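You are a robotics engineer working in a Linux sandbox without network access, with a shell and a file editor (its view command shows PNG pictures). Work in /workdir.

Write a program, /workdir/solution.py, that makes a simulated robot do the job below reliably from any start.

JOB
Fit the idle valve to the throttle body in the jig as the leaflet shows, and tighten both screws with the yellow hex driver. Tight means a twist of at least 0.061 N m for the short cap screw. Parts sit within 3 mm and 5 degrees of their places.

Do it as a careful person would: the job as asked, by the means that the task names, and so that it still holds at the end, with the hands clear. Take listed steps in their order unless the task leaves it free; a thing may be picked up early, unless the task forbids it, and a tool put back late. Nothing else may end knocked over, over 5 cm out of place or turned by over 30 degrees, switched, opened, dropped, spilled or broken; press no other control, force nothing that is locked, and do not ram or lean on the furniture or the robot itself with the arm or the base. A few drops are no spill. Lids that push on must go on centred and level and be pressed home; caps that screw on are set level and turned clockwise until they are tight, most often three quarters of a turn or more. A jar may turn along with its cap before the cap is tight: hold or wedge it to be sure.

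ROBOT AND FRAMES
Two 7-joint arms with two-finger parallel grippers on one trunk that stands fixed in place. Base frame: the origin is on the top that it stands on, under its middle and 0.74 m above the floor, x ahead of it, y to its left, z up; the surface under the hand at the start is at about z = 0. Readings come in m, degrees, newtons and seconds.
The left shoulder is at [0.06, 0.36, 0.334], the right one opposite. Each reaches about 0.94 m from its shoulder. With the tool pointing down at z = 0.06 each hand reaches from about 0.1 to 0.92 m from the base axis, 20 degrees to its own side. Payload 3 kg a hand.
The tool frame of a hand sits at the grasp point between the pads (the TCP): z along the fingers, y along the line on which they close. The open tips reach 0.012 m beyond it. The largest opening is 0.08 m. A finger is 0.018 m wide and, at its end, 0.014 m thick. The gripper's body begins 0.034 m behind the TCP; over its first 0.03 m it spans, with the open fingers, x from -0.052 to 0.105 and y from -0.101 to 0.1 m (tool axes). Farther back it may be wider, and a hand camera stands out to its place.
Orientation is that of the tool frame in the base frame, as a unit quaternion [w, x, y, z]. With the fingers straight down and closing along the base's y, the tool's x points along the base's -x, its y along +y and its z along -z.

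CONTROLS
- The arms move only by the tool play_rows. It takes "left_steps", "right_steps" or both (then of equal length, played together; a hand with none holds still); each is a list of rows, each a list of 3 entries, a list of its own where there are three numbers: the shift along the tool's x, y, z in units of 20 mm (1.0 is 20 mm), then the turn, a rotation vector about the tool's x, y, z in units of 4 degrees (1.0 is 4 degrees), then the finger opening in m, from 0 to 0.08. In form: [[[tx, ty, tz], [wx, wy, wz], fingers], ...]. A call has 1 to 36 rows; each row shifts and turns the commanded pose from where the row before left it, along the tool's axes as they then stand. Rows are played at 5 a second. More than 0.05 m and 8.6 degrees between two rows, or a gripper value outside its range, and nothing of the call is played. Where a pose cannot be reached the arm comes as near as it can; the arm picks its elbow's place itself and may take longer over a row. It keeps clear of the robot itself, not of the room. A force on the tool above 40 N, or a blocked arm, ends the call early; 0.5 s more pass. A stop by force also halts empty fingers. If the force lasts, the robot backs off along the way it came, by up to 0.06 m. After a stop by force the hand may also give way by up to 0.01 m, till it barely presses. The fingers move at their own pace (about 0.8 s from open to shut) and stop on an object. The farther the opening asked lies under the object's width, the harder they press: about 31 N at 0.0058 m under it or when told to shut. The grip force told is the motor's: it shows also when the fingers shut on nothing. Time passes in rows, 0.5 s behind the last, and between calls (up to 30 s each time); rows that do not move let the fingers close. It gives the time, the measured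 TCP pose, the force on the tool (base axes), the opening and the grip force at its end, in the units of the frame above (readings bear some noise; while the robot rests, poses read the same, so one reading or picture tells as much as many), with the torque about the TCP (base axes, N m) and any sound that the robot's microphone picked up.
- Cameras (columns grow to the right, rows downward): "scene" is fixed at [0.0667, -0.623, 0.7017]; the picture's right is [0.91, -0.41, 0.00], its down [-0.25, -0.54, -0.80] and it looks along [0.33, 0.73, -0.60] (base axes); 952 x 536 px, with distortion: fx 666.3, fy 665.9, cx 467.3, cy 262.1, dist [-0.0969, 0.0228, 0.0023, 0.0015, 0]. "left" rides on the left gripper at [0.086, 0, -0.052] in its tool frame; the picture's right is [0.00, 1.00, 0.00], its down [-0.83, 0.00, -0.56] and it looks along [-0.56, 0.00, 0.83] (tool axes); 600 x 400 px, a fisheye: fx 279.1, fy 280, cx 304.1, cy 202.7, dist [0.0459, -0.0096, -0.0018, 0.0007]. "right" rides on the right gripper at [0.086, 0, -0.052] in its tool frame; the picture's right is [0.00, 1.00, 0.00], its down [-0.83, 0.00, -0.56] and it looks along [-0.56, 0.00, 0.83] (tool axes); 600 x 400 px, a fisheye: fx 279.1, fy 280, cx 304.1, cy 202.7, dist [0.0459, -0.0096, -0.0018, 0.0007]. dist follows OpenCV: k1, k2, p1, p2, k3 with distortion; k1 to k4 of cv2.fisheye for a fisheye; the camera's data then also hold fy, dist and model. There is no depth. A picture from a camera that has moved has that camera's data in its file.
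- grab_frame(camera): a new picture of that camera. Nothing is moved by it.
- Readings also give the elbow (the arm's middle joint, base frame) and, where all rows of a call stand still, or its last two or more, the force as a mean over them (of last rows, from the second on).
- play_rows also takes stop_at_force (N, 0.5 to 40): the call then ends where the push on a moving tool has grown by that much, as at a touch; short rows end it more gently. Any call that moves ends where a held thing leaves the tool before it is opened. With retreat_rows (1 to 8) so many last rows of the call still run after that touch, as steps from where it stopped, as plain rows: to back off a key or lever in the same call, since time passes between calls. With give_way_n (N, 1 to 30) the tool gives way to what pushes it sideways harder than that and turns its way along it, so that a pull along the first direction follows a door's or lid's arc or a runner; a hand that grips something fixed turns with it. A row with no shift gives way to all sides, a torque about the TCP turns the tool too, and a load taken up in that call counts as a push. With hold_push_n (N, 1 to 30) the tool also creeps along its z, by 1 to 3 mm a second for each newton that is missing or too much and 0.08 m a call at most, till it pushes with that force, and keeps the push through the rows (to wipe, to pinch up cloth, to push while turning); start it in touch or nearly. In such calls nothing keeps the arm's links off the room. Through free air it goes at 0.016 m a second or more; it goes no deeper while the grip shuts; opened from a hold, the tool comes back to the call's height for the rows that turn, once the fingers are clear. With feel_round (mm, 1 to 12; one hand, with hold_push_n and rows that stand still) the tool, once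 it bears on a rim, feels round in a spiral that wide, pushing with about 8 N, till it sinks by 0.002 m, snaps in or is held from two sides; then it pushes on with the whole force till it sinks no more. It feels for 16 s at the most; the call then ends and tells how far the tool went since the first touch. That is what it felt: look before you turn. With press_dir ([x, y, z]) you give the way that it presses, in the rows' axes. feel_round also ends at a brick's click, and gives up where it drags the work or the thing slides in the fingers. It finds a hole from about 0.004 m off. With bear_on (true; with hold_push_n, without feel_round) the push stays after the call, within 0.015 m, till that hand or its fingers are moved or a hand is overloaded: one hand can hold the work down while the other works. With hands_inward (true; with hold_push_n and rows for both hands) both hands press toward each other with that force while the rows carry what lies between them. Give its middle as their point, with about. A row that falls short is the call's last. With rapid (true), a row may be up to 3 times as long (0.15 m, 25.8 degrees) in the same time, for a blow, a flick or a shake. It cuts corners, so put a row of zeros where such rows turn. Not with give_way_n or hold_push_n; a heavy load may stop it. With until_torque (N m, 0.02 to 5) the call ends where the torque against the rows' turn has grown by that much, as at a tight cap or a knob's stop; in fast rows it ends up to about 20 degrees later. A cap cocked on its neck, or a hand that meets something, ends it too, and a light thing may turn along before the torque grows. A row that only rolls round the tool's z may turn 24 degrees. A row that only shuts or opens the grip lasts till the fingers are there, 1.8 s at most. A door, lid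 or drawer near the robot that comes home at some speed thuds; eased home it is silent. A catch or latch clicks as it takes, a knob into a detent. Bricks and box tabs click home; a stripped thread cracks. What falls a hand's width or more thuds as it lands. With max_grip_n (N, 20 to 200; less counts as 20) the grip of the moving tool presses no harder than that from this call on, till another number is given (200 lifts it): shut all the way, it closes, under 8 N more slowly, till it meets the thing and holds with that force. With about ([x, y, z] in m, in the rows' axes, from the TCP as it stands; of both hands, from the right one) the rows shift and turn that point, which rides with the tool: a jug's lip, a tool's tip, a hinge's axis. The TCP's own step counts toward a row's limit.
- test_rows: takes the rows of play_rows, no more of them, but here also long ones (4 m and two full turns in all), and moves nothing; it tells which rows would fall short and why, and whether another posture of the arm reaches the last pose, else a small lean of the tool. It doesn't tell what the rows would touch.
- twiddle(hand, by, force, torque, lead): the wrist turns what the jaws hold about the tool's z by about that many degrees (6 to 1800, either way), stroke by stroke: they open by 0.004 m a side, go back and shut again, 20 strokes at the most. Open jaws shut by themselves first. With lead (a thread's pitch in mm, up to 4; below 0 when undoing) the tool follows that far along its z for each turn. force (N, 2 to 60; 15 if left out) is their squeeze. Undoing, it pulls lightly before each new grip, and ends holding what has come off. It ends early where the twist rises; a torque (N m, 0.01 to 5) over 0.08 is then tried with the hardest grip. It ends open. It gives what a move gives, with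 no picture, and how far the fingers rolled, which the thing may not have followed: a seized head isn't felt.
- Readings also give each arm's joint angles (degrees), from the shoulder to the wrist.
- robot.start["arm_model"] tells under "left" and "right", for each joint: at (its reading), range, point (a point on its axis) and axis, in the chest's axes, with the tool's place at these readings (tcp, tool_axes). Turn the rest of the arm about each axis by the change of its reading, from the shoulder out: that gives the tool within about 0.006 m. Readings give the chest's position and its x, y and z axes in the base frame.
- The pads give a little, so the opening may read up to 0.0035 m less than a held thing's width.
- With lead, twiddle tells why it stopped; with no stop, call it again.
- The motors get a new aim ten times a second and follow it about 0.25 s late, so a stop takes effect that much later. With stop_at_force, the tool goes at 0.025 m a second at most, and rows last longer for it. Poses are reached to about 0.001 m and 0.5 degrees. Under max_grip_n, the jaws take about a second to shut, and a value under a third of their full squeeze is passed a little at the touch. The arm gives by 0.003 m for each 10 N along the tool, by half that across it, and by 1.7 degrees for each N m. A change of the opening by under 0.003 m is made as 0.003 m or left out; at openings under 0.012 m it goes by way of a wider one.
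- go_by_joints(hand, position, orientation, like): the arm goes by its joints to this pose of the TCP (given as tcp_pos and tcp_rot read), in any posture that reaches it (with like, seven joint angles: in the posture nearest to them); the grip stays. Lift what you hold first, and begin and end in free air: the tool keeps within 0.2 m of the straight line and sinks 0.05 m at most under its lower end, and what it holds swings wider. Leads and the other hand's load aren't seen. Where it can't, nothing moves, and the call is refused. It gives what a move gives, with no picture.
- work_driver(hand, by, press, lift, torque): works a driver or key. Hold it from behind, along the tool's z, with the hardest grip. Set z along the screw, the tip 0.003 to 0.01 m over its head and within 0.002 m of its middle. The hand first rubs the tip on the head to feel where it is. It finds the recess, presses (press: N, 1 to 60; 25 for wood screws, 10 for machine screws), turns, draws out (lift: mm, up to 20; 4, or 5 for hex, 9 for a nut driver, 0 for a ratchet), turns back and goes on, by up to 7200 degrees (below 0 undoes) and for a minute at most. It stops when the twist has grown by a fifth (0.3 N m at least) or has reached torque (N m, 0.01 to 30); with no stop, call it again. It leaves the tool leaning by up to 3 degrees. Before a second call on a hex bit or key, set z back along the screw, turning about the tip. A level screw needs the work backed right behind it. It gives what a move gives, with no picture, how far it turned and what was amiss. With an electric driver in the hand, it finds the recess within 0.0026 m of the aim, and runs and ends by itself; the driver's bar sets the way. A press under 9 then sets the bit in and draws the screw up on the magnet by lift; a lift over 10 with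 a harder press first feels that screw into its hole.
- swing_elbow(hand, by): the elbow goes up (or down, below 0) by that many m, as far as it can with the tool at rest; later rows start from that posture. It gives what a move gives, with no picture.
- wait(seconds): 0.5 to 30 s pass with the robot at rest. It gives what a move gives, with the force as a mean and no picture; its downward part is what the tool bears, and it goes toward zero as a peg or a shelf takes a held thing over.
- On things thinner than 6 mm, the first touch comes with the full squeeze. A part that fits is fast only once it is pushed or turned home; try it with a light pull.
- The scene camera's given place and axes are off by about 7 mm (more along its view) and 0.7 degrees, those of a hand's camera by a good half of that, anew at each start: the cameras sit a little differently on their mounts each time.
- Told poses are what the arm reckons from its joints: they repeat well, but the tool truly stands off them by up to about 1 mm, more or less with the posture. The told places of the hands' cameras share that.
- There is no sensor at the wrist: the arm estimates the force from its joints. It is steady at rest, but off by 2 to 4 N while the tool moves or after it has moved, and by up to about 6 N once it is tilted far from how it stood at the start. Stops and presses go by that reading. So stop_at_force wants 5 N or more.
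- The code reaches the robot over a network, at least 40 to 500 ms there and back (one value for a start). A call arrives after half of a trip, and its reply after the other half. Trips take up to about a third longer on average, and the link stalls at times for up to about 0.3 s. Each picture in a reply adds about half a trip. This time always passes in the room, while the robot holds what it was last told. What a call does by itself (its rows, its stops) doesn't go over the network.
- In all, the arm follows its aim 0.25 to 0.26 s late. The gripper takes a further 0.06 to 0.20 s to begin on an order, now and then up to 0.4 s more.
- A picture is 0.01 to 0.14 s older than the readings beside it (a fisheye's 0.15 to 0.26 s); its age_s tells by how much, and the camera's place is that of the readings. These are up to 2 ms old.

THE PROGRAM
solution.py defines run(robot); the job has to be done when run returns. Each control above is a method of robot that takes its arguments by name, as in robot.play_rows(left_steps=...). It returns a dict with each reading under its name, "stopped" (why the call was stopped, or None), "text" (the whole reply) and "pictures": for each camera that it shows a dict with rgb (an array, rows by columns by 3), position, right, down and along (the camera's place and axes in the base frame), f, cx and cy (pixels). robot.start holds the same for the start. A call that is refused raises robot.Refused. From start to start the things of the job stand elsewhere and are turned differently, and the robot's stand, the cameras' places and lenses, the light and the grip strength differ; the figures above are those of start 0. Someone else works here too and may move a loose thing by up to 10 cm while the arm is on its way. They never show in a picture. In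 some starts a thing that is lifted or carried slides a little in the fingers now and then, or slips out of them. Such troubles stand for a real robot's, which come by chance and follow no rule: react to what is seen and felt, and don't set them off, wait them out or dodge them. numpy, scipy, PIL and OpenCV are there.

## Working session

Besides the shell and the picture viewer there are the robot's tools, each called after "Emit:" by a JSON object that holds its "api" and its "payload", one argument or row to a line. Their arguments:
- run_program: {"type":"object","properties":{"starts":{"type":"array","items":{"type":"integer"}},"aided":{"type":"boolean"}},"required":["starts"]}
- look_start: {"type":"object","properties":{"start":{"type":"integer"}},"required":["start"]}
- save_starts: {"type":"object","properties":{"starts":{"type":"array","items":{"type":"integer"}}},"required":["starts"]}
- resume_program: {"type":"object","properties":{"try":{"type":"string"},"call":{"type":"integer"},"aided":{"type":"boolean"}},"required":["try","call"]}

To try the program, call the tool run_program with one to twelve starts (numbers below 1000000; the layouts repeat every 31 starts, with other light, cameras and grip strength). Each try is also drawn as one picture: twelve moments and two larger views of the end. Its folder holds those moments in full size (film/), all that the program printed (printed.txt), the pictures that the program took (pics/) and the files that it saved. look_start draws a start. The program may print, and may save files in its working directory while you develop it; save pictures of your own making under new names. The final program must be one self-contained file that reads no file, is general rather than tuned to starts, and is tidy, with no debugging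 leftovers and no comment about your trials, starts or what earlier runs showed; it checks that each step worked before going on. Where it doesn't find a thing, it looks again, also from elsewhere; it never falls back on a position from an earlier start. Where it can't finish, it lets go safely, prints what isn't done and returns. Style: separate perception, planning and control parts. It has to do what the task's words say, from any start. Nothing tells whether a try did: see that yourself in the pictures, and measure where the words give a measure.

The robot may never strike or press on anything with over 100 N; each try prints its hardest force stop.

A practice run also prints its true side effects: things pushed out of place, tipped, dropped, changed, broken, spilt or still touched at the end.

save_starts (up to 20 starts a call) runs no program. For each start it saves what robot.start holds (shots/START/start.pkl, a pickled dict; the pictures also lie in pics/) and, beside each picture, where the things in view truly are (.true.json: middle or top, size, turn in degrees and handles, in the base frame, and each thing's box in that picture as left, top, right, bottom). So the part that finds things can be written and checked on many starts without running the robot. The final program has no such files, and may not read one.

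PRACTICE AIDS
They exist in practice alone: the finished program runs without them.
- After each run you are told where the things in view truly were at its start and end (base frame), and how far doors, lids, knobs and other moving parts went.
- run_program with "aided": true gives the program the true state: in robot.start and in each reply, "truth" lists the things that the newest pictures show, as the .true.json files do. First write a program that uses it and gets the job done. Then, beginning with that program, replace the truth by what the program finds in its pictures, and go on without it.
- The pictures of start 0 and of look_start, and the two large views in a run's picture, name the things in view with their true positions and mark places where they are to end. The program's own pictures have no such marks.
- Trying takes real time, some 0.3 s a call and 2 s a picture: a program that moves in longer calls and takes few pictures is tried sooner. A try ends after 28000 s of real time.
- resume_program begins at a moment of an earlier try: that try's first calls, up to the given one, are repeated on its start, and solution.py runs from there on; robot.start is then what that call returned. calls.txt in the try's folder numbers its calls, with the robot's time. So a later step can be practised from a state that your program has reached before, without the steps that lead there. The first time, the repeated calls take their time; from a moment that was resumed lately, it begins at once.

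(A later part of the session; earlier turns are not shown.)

```bash
cd /workdir && wc -l src/* && cat build.sh && cat w/ed.py
```

```text
   281 src/a_geometry.py
   117 src/b_models.py
   441 src/c_perception.py
   495 src/d_planning.py
   246 src/e_control.py
   648 src/f_job.py
  2228 total
#!/bin/bash
# usage: build.sh [dev]
cd /workdir
python3 - "$@" <<'PY'
import sys
parts=[open(f'src/{n}.py').read().strip('\n') for n in ('a_geometry','b_models','c_perception','d_planning','e_control','f_job')]
s='\n\n\n'.join(parts)+'\n'
for extra in sys.argv[1:]: s+=open(f'w/{extra}tail.py').read()
open('solution.py','w').write(s); compile(s,'solution.py','exec'); print(len(s.splitlines()),'lines')
PY
G,M,C,D,E,F=[f'/workdir/src/{n}.py' for n in ('a_geometry','b_models','c_perception','d_planning','e_control','f_job')]; T='/workdir/w/devtail.py'
def sub(path,old,new,count=1):
    s=open(path).read(); assert s.count(old)>=1,(path,old[:60]); open(path,'w').write(s.replace(old,new,count))
def between(path,a,b,new):
    s=open(path).read(); i=s.index(a); j=s.index(b,i) if b else len(s); open(path,'w').write(s[:i]+new+s[j:])
```

```bash
cd /workdir && cat src/a_geometry.py src/b_models.py
```

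```text
"""Fit the idle valve to the throttle body in the jig and tighten both screws.

The order is the leaflet's: slide, stepper motor, retaining plate, two screws, hex driver.

Parts of the program: geometry, models, perception, planning, control, and the job itself.
Lengths are in metres (shapes are drawn in millimetres); poses are 4 x 4 matrices.
"""
import contextlib
import copy
import functools
import itertools
from dataclasses import dataclass, replace

import cv2
import numpy as np
from scipy.optimize import least_squares
from scipy.spatial.transform import Rotation

# ======================================================================================
# Geometry
# ======================================================================================

MM = 0.001
X, Y, Z = np.eye(3)


def unit(vector):
    return vector / np.linalg.norm(vector, axis=-1, keepdims=True)


def heading(degrees):
    """The level unit vector that lies so many degrees to the left of x."""
    return np.array([np.cos(np.radians(degrees)), np.sin(np.radians(degrees)), 0.0])


def grid(xs, ys, zs):
    return np.stack(np.meshgrid(xs, ys, zs, indexing="ij"), -1).reshape(-1, 3).astype(float)


def frame(axes=np.eye(3), at=(0, 0, 0)):
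    pose = np.eye(4)
    pose[:3, :3], pose[:3, 3] = axes, at
    return pose


def shift(vector):
    return frame(at=vector)


def raised(pose, height):
    return shift(height * Z) @ pose


def turn(axis, degrees):
    return twist(np.r_[0, 0, 0, np.radians(degrees) * axis])


def twist(change):
    """The pose made of a shift and a rotation vector, six numbers in all."""
    return frame(cv2.Rodrigues(np.asarray(change[3:], float))[0], change[:3])


def difference(start, end):
    """The six numbers for which start @ twist(numbers) is end."""
    step = inverse(start) @ end
    return np.r_[step[:3, 3], Rotation.from_matrix(step[:3, :3]).as_rotvec()]


def inverse(pose):
    return frame(pose[:3, :3].T, -pose[:3, :3].T @ pose[:3, 3])


def apply(pose, points):
    """Points carried by a pose, or by each of a stack of poses, which may have points of their own."""
    if pose.ndim == 2:
        return points @ pose[:3, :3].T + pose[:3, 3]
    return points @ pose[:, :3, :3].transpose(0, 2, 1) + pose[:, None, :3, 3]


def aligned(axis, at, side=X):
    """A pose with its z along axis and its x as near to side as can be."""
    axis = unit(axis)
    if abs(axis @ unit(side)) > 0.99:
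        side = np.roll(axis, 1) * [1, -1, 1]
    across = unit(np.cross(axis, side))
    return frame(np.column_stack([np.cross(across, axis), across, axis]), at)


def apart(one, other):
    """The distance between the origins of two poses."""
    return np.linalg.norm(one[:3, 3] - other[:3, 3])


def angle(one, other):
    """The angle between two directions, in degrees."""
    return np.degrees(np.arccos(np.clip(unit(one) @ unit(other), -1, 1)))


class Solid:
    """A convex prism: an anticlockwise polygon drawn out along z, and then placed."""

    def __init__(self, polygon, low, high, colour=None, pose=np.eye(4)):
        self.polygon, self.low, self.high = np.asarray(polygon, float), low, high
        self.colour, self.pose = colour, pose
        self.sides = np.roll(self.polygon, -1, 0) - self.polygon
        self.outward = unit(np.column_stack([self.sides[:, 1], -self.sides[:, 0], 0 * self.sides[:, 0]]))
        self.corners = apply(pose, np.vstack([self._level(self.polygon, low), self._level(self.polygon, high)]))
        self.normals = np.vstack([self.outward, -Z, Z]) @ pose[:3, :3].T
        self.offsets = (self.corners @ self.normals.T).max(0)
        self.bounds = self.corners.min(0), self.corners.max(0)

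    @staticmethod
    def _level(points, height):
        return np.column_stack([points, np.full(len(points), height)])

    def _rim(self, spacing):
        """Evenly spread points round the polygon, and the side that each lies on."""
        lengths = np.linalg.norm(self.sides, axis=1)
        ends = np.cumsum(lengths)
        count = max(8, int(ends[-1] / spacing))
        runs = (np.arange(count) + 0.5) * ends[-1] / count
        side = np.searchsorted(ends, runs)
        return self.polygon[side] + self.sides[side] * (1 - (ends[side] - runs) / lengths[side])[:, None], side

    def _heights(self, spacing):
        count = int(round((self.high - self.low) / spacing))
        return self.low + (np.arange(count) + 0.5) * (self.high - self.low) / max(count, 1)

    def edges(self, spacing):
        """Points on the edges, each with its tangent and the normals of the two faces that meet there."""
        rim, side = self._rim(spacing)
        along, same = self._level(unit(self.sides), 0)[side], np.ones((len(rim), 1))
        rows = [(self._level(rim, self.high), along, self.outward[side], same * Z)]
        if self.high - self.low > 0.1 * MM:
            rows.append((self._level(rim, self.low), along, self.outward[side], same * -Z))
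        rows += [(self._level(self.polygon, height), np.tile(Z, (len(self.polygon), 1)), self.outward,
                  np.roll(self.outward, 1, 0)) for height in self._heights(spacing)]
        points, *directions = map(np.vstack, zip(*rows))
        return np.stack([apply(self.pose, points)] + [d @ self.pose[:3, :3].T for d in directions], 1)

    def skin(self, spacing):
        """Points on the faces, each with its normal."""
        rim, side = self._rim(spacing)
        middle = self.polygon.mean(0)
        rings = max(1, int(round(np.linalg.norm(rim - middle, axis=1).min() / spacing)))
        cap = np.vstack([(middle + (rim - middle) * ring / (rings + 0.5))[::int(round(rings / ring))]
                         for ring in range(1, rings + 1)])
        rows = [(self._level(cap, height), np.tile(way, (len(cap), 1)))
                for height, way in ((self.low, -Z), (self.high, Z))]
        rows += [(self._level(rim, height), self.outward[side]) for height in self._heights(spacing)]
        points, normals = map(np.vstack, zip(*rows))
        return np.stack([apply(self.pose, points), normals @ self.pose[:3, :3].T], 1)

    def shell(self, spacing):
        """Points all over the solid, corners and edges included."""
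        smooth = len(self.polygon) > 8
        edges = self.edges(spacing)
        edges = edges[(edges[:, 2] * edges[:, 3]).sum(1) < 0.8]
        return np.vstack([self.skin(spacing)[:, 0], edges[:, 0], self.corners[:0 if smooth else None]])

    def distance(self, points):
        """How far points lie outside (below 0: inside); never more than the true distance."""
        return (points @ self.normals.T - self.offsets).max(-1)

    def hides(self, points, eye):
        """Whether the solid stands between the eye and each point."""
        height = points @ self.normals.T - self.offsets + 0.01 * MM
        slope = (eye - points) @ self.normals.T
        crossing = -height / np.where(np.abs(slope) < 1e-12, 1e-12, slope)
        enters = np.where(slope < 0, crossing, 0).max(1).clip(0)
        leaves = np.where(slope >= 0, crossing, 1).min(1).clip(None, 1)
        return (leaves - enters) * np.linalg.norm(eye - points, axis=1) > 0.01 * MM


def circle(radius, x=0, y=0, corners=32):
    angles = np.arange(corners) * 2 * np.pi / corners
    return np.column_stack([x + radius * np.cos(angles), y + radius * np.sin(angles)]) * MM


def box(xs, ys, zs, colour=None):
    (x0, x1), (y0, y1) = sorted(xs), sorted(ys)
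    return Solid(np.array([[x0, y0], [x1, y0], [x1, y1], [x0, y1]]) * MM, zs[0] * MM, zs[1] * MM, colour)


def rod(radius, span, colour=None, at=(0, 0, 0), axis=Z, corners=32):
    """A cylinder that runs over span along an axis through at."""
    return Solid(circle(radius, corners=corners), span[0] * MM, span[1] * MM, colour, aligned(axis, np.array(at) * MM))


def hole(radius, at, colour="hole", axis=Z):
    """The mouth of a hole, drawn as a thin disc on its face."""
    return rod(radius, (-0.02, 0.04), colour, at, axis)


class Thing:
    """Solids that move together. Edge and skin points are spaced by grain."""

    def __init__(self, name, solids, grain=4 * MM):
        self.name, self.solids, self.grain, self.pose = name, solids, grain, np.eye(4)
        corners = np.vstack([solid.corners for solid in solids])
        self.bounds = corners.min(0), corners.max(0)
        self._samples = {}

    def at(self, pose):
        placed = copy.copy(self)
        placed.pose = pose
        return placed

    @property
    def corners(self):
        return apply(self.pose, np.vstack([solid.corners for solid in self.solids]))

    @property
    def middle(self):
        return apply(self.pose, np.mean(self.bounds, axis=0))

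    def _sampled(self, kind, spacing):
        """The samples of one kind from all solids, and the colour of the solid that each is from."""
        if (kind, spacing) not in self._samples:
            parts = [getattr(solid, kind)(spacing) for solid in self.solids]
            colours = np.repeat([solid.colour or "" for solid in self.solids], [len(part) for part in parts])
            self._samples[kind, spacing] = np.concatenate(parts), colours
        return self._samples[kind, spacing]

    def shell(self, spacing):
        return apply(self.pose, self._sampled("shell", spacing)[0])

    def outline(self, eye):
        """Points and tangents, in its own frame, of the edges of its coloured solids that the eye sees."""
        eye = apply(inverse(self.pose), eye)
        edges, colours = self._sampled("edges", self.grain)
        points, tangents, one, other = edges.transpose(1, 0, 2)
        front = [((eye - points) * normal).sum(1) > 0 for normal in (one, other)]
        crease = front[0] & front[1] & ((one * other).sum(1) < 0.8)
        keep = np.flatnonzero(((front[0] != front[1]) | crease) & (colours != ""))
        keep = keep[~self._hides(points[keep], eye)]
        return points[keep], tangents[keep]

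    def patches(self, eye):
        """Points, in its own frame, on the coloured faces that the eye sees well, and their colours."""
        eye = apply(inverse(self.pose), eye)
        skin, colours = self._sampled("skin", self.grain)
        keep = np.flatnonzero(((unit(eye - skin[:, 0]) * skin[:, 1]).sum(1) > 0.45) & (colours != ""))
        keep = keep[~self._hides(skin[keep, 0], eye)]
        return skin[keep, 0], colours[keep]

    def _hides(self, points, eye):
        hidden = np.zeros(len(points), bool)
        slope = np.where(np.abs(eye - points) < 1e-12, 1e-12, eye - points)

        def crossing(bounds, among):
            ends = [(bound - points[among]) / slope[among] for bound in bounds]
            return among[np.minimum(*ends).max(1).clip(0) < np.maximum(*ends).min(1).clip(None, 1)]

        near = crossing(self.bounds, np.arange(len(points)))
        for solid in self.solids if len(near) else ():
            among = crossing(solid.bounds, near[~hidden[near]])
            hidden[among] = solid.hides(points[among], eye)
        return hidden

    def hides(self, points, eye):
        back = inverse(self.pose)
        return self._hides(apply(back, points), apply(back, eye))

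    def distance(self, points, reach):
        """How far points lie from it; distances beyond reach are given as reach."""
        points = apply(inverse(self.pose), points)
        distances = np.full(len(points), float(reach))

        def within(bounds, among):
            for k in (2, 1, 0):
                among = among[(points[among, k] > bounds[0][k] - reach) & (points[among, k] < bounds[1][k] + reach)]
            return among

        near = within(self.bounds, np.arange(len(points)))
        for solid in self.solids if len(near) else ():
            among = within(solid.bounds, near)
            distances[among] = np.minimum(distances[among], solid.distance(points[among]))
        return distances


# ======================================================================================
# Models: the parts, the fixtures and the hand. Solids with a colour are looked for in
# pictures; those without one are only kept clear of.
# ======================================================================================

def lozenge():
    points = np.vstack([circle(18.5, corners=64), circle(9, 24), circle(9, -24)]).astype(np.float32)
    return cv2.convexHull(points)[:, 0]


# Each part has its origin at its lower end and its z upward, as it stands when fitted.
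SLIDE = Thing("slide", [rod(8, (0, 23.8), "brass"), hole(3, (0, 0, 23.8))], 1.5 * MM)
MOTOR = Thing("motor", [rod(1.6, (0, 8.5), "any"), rod(7.6, (8.5, 14.4), "black"), rod(15.4, (14.4, 18.3), "any"),
                        rod(11.4, (18.3, 41.8), "brass"), rod(9.4, (41.8, 60), "black")], 2 * MM)
PLATE = Thing("plate", [Solid(lozenge(), 0, 4 * MM, "black"), hole(11.8, (0, 0, 4), "any"),
                        hole(2.7, (24, 0, 4), "any"), hole(2.7, (-24, 0, 4), "any")], 2 * MM)
SCREW = Thing("screw", [rod(2.45, (0, 15.8), "steel"), rod(4.1, (15.8, 20.8), "any"), hole(2.3, (0, 0, 20.8), "any")], 1.2 * MM)
DRIVER = Thing("driver", [rod(2.1, (0, 66), "black"), rod(8, (66, 78), "any"), rod(12, (78, 85), None, corners=6),
                          rod(15.5, (85, 147), "brass", corners=6), rod(11, (147, 151.9), None, corners=6),
                          hole(8.5, (0, 0, 152), "black")], 3 * MM)

# How a loose part may rest (degrees by which its axis leans), and the colour that gives it away.
RESTS = {"slide": (0, 90, 180), "motor": (0, 99, 180), "plate": (0,), "screw": (84,), "driver": (90,)}
TELLTALE = {"slide": "brass", "motor": "brass", "plate": "black", "screw": "steel", "driver": "brass"}


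@dataclass(frozen=True)
class Neck:
    """A stretch by which a part can be held. Heights are in mm along the part's own z."""
    width: float
    span: tuple
    bare: tuple                         # the pads keep above the first height, and better above the second
    top: float                          # the palm keeps above this height
    spins: range = range(0, 360, 15)    # about its z, which put its y on the line that the pads close on
    leans: range = range(-84, 85, 14)   # of the fingers against its z
    slack: float = 2.8                  # how much less than its width the opening may read


NECKS = {
    "slide": [Neck(16, (0, 23.8), (8, 13), 23.8)],
    "motor": [Neck(18.8, (41.8, 60), (43, 44), 60), Neck(22.8, (18.3, 41.8), (20, 22), 60)],
    "plate": [Neck(37, (0, 4), (-2.5, -2), 42, range(0, 360, 180), range(-12, 13, 6))],
    "screw": [Neck(8.2, (15.8, 20.8), (6, 11), 20.8)],
    "driver": [Neck(31, (90, 145), (86, 87), 152, slack=7)],
}
WORKING_GRIP = Neck(27, (113, 132), (86, 87), 152, range(0, 360, 60), range(1))

# The fixtures are bolted down in one pattern. Its origin lies on the table, under the valve's bore.
BOSS_TOP, POST_TOP, POST_Y = 101.5, 105.4, 24.1     # mm
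PLATE_TOP, STAND_TOP = (POST_TOP + 4) * MM, 50 * MM
STAND = shift(np.array([40, -260, 4]) * MM) @ turn(Z, 90)   # the driver's pose in its stand
JIG = Thing("jig", [
    box((-50.3, 63.7), (-85, 85), (0, 12), "base"),
    *[rod(6.4, (12, 13), "metal", (x, y, 0)) for x in (-41, 56) for y in (-76.2, 76.2)],
    *[rod(5, (13, 18), None, (x, y, 0), corners=8) for x in (-41, 56) for y in (-76.2, 76.2)],
    box((34, 49), (-35, 35), (12, 72), "any"),
    box((27, 34), (-31, 31), (16, 74)),
    rod(24, (-25, 27), None, (0, 0, 46), X, 16), rod(20, (-41, -25), None, (0, 0, 46), X, 16),
    rod(9, (-31, 39), None, (-10, 0, 46), Y, 12), rod(18.5, (39, 47), None, (-10, 0, 46), Y, 16),
    rod(5, (47, 51), None, (-10, 0, 46), Y, 8),
    box((-26, 6), (-44, -30), (34, 58)), box((-40, -26), (-43, -31), (39, 52)),
    rod(16.1, (62, BOSS_TOP), "metal"), hole(8.2, (0, 0, BOSS_TOP)),
    *[rod(6.6, (50, POST_TOP), "metal", (0, y, 0)) for y in (-POST_Y, POST_Y)],
    *[hole(2.45, (0, y, POST_TOP)) for y in (-POST_Y, POST_Y)],
], 2.5 * MM)
HOLDERS = Thing("holders", [
    box((7, 53), (148, 292), (0, 3), "metal"), box((7, 53), (164.5, 275.5), (3, 21), "metal"),
    hole(8.3, (30, 185, 21)), hole(8.3, (30, 255, 21)),
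    box((-94, -46), (152, 248), (0, 3), "metal"),
    box((-90, -50), (181, 186), (3, 14), "metal"), box((-90, -50), (214, 219), (3, 14), "metal"),
    box((-90, -50), (-252, -148), (0, 3), "metal"), box((-90, -50), (-236.5, -163.5), (3, 20), "metal"),
    hole(2.8, (-70, -222, 20)), hole(2.8, (-70, -178, 20)),
    box((20, 60), (-291, -229), (0, 3), "metal"), box((20, 60), (-275, -245), (3, 50), "metal"),
    hole(2.8, (40, -260, 50)),
    *[rod(4.2, (3, 6.5), None, (x, y, 0), corners=8) for x, ys in (
        (30, (156, 284)), (-70, (160, 240, -156, -244)), (40, (-237, -283))) for y in ys],
])

# The leaflet leans back along its x from its lower edge, whose middle is its origin.
LEAFLET = Thing("leaflet", [Solid(np.array(profile) * MM, -half * MM, half * MM, colour, turn(X, 90))
                            for profile, half, colour in (([(0, 0), (3, 0), (152, 265), (149, 265)], 210, "any"),
                                                          ([(1, 0), (193, 0), (153, 264), (150, 264)], 209, None))], 8 * MM)
TABLE = Thing("table", [box((-1500, 1500), (-1500, 1500), (-300, 0))])
TABLE_TINT = np.array([0.64, 1, 1.27])
TABLE_REACH = (0.36, 0.61)      # from the bore, to within a little of the table's edges
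GANTRY = Thing("gantry", [box((385, 900), (-1500, 1500), (0, 1500))])     # the posts and the sign on its far edge
MAST = Thing("mast", [rod(50, (0, 1000), corners=12), box((-90, 85), (-50, 50), (0, 30))])
UNSEEN = Thing("unseen", [box((100, 1000), (-900, 900), (0, 275)), box((640, 1000), (-1500, 1500), (0, 1500))])
UNSEEN_PARTS = Thing("unseen", [box((100, 1000), (-900, 900), (0, 75))])

SIDES = ("left", "right")
CAMERA = aligned(np.array([-0.5627, 0, 0.8266]), (0.086, 0, -0.052), Y)
WIDE_OPEN = 0.08
PAD = np.array([[x, 0, z] for x in (-9, 9) for z in (-7, 12)]) * MM
PALM = Thing("palm", [
    box((-22, 22), (-101, 101), (-60, -34)), box((-32, 32), (-101, 101), (-100, -55)),
    box((-52, -22), (-17, 17), (-85, -42)), box((67, 105), (-15, 15), (-81, -48)),
    box((30, 80), (-10, 10), (-105, -65)), rod(45, (-160, -100), corners=12),
    rod(30, (-147, -103), at=(42, 42, 0), corners=12),
])


@functools.lru_cache(maxsize=None)
def fingers(opening):
    half = max(opening / 2 / MM, 0.01)
    return Thing("fingers", [solid for way in (-1, 1) for solid in (
        box((-9, 9), (way * half, way * (half + 14)), (-7, 12)),
        box((-10.5, 10.5), (way * (half + 4), way * (half + 19)), (-15, -7)),
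        box((-10.5, 10.5), (way * (half + 4), way * (half + 26)), (-34, -15)))])


def limb(start, end, radius):
    """A stretch of an arm, with some room to spare at both ends."""
    length = np.linalg.norm(end - start)
    return Solid(circle(radius / MM, corners=12), -0.7 * radius, length + 0.7 * radius, None, aligned(end - start, start))
```

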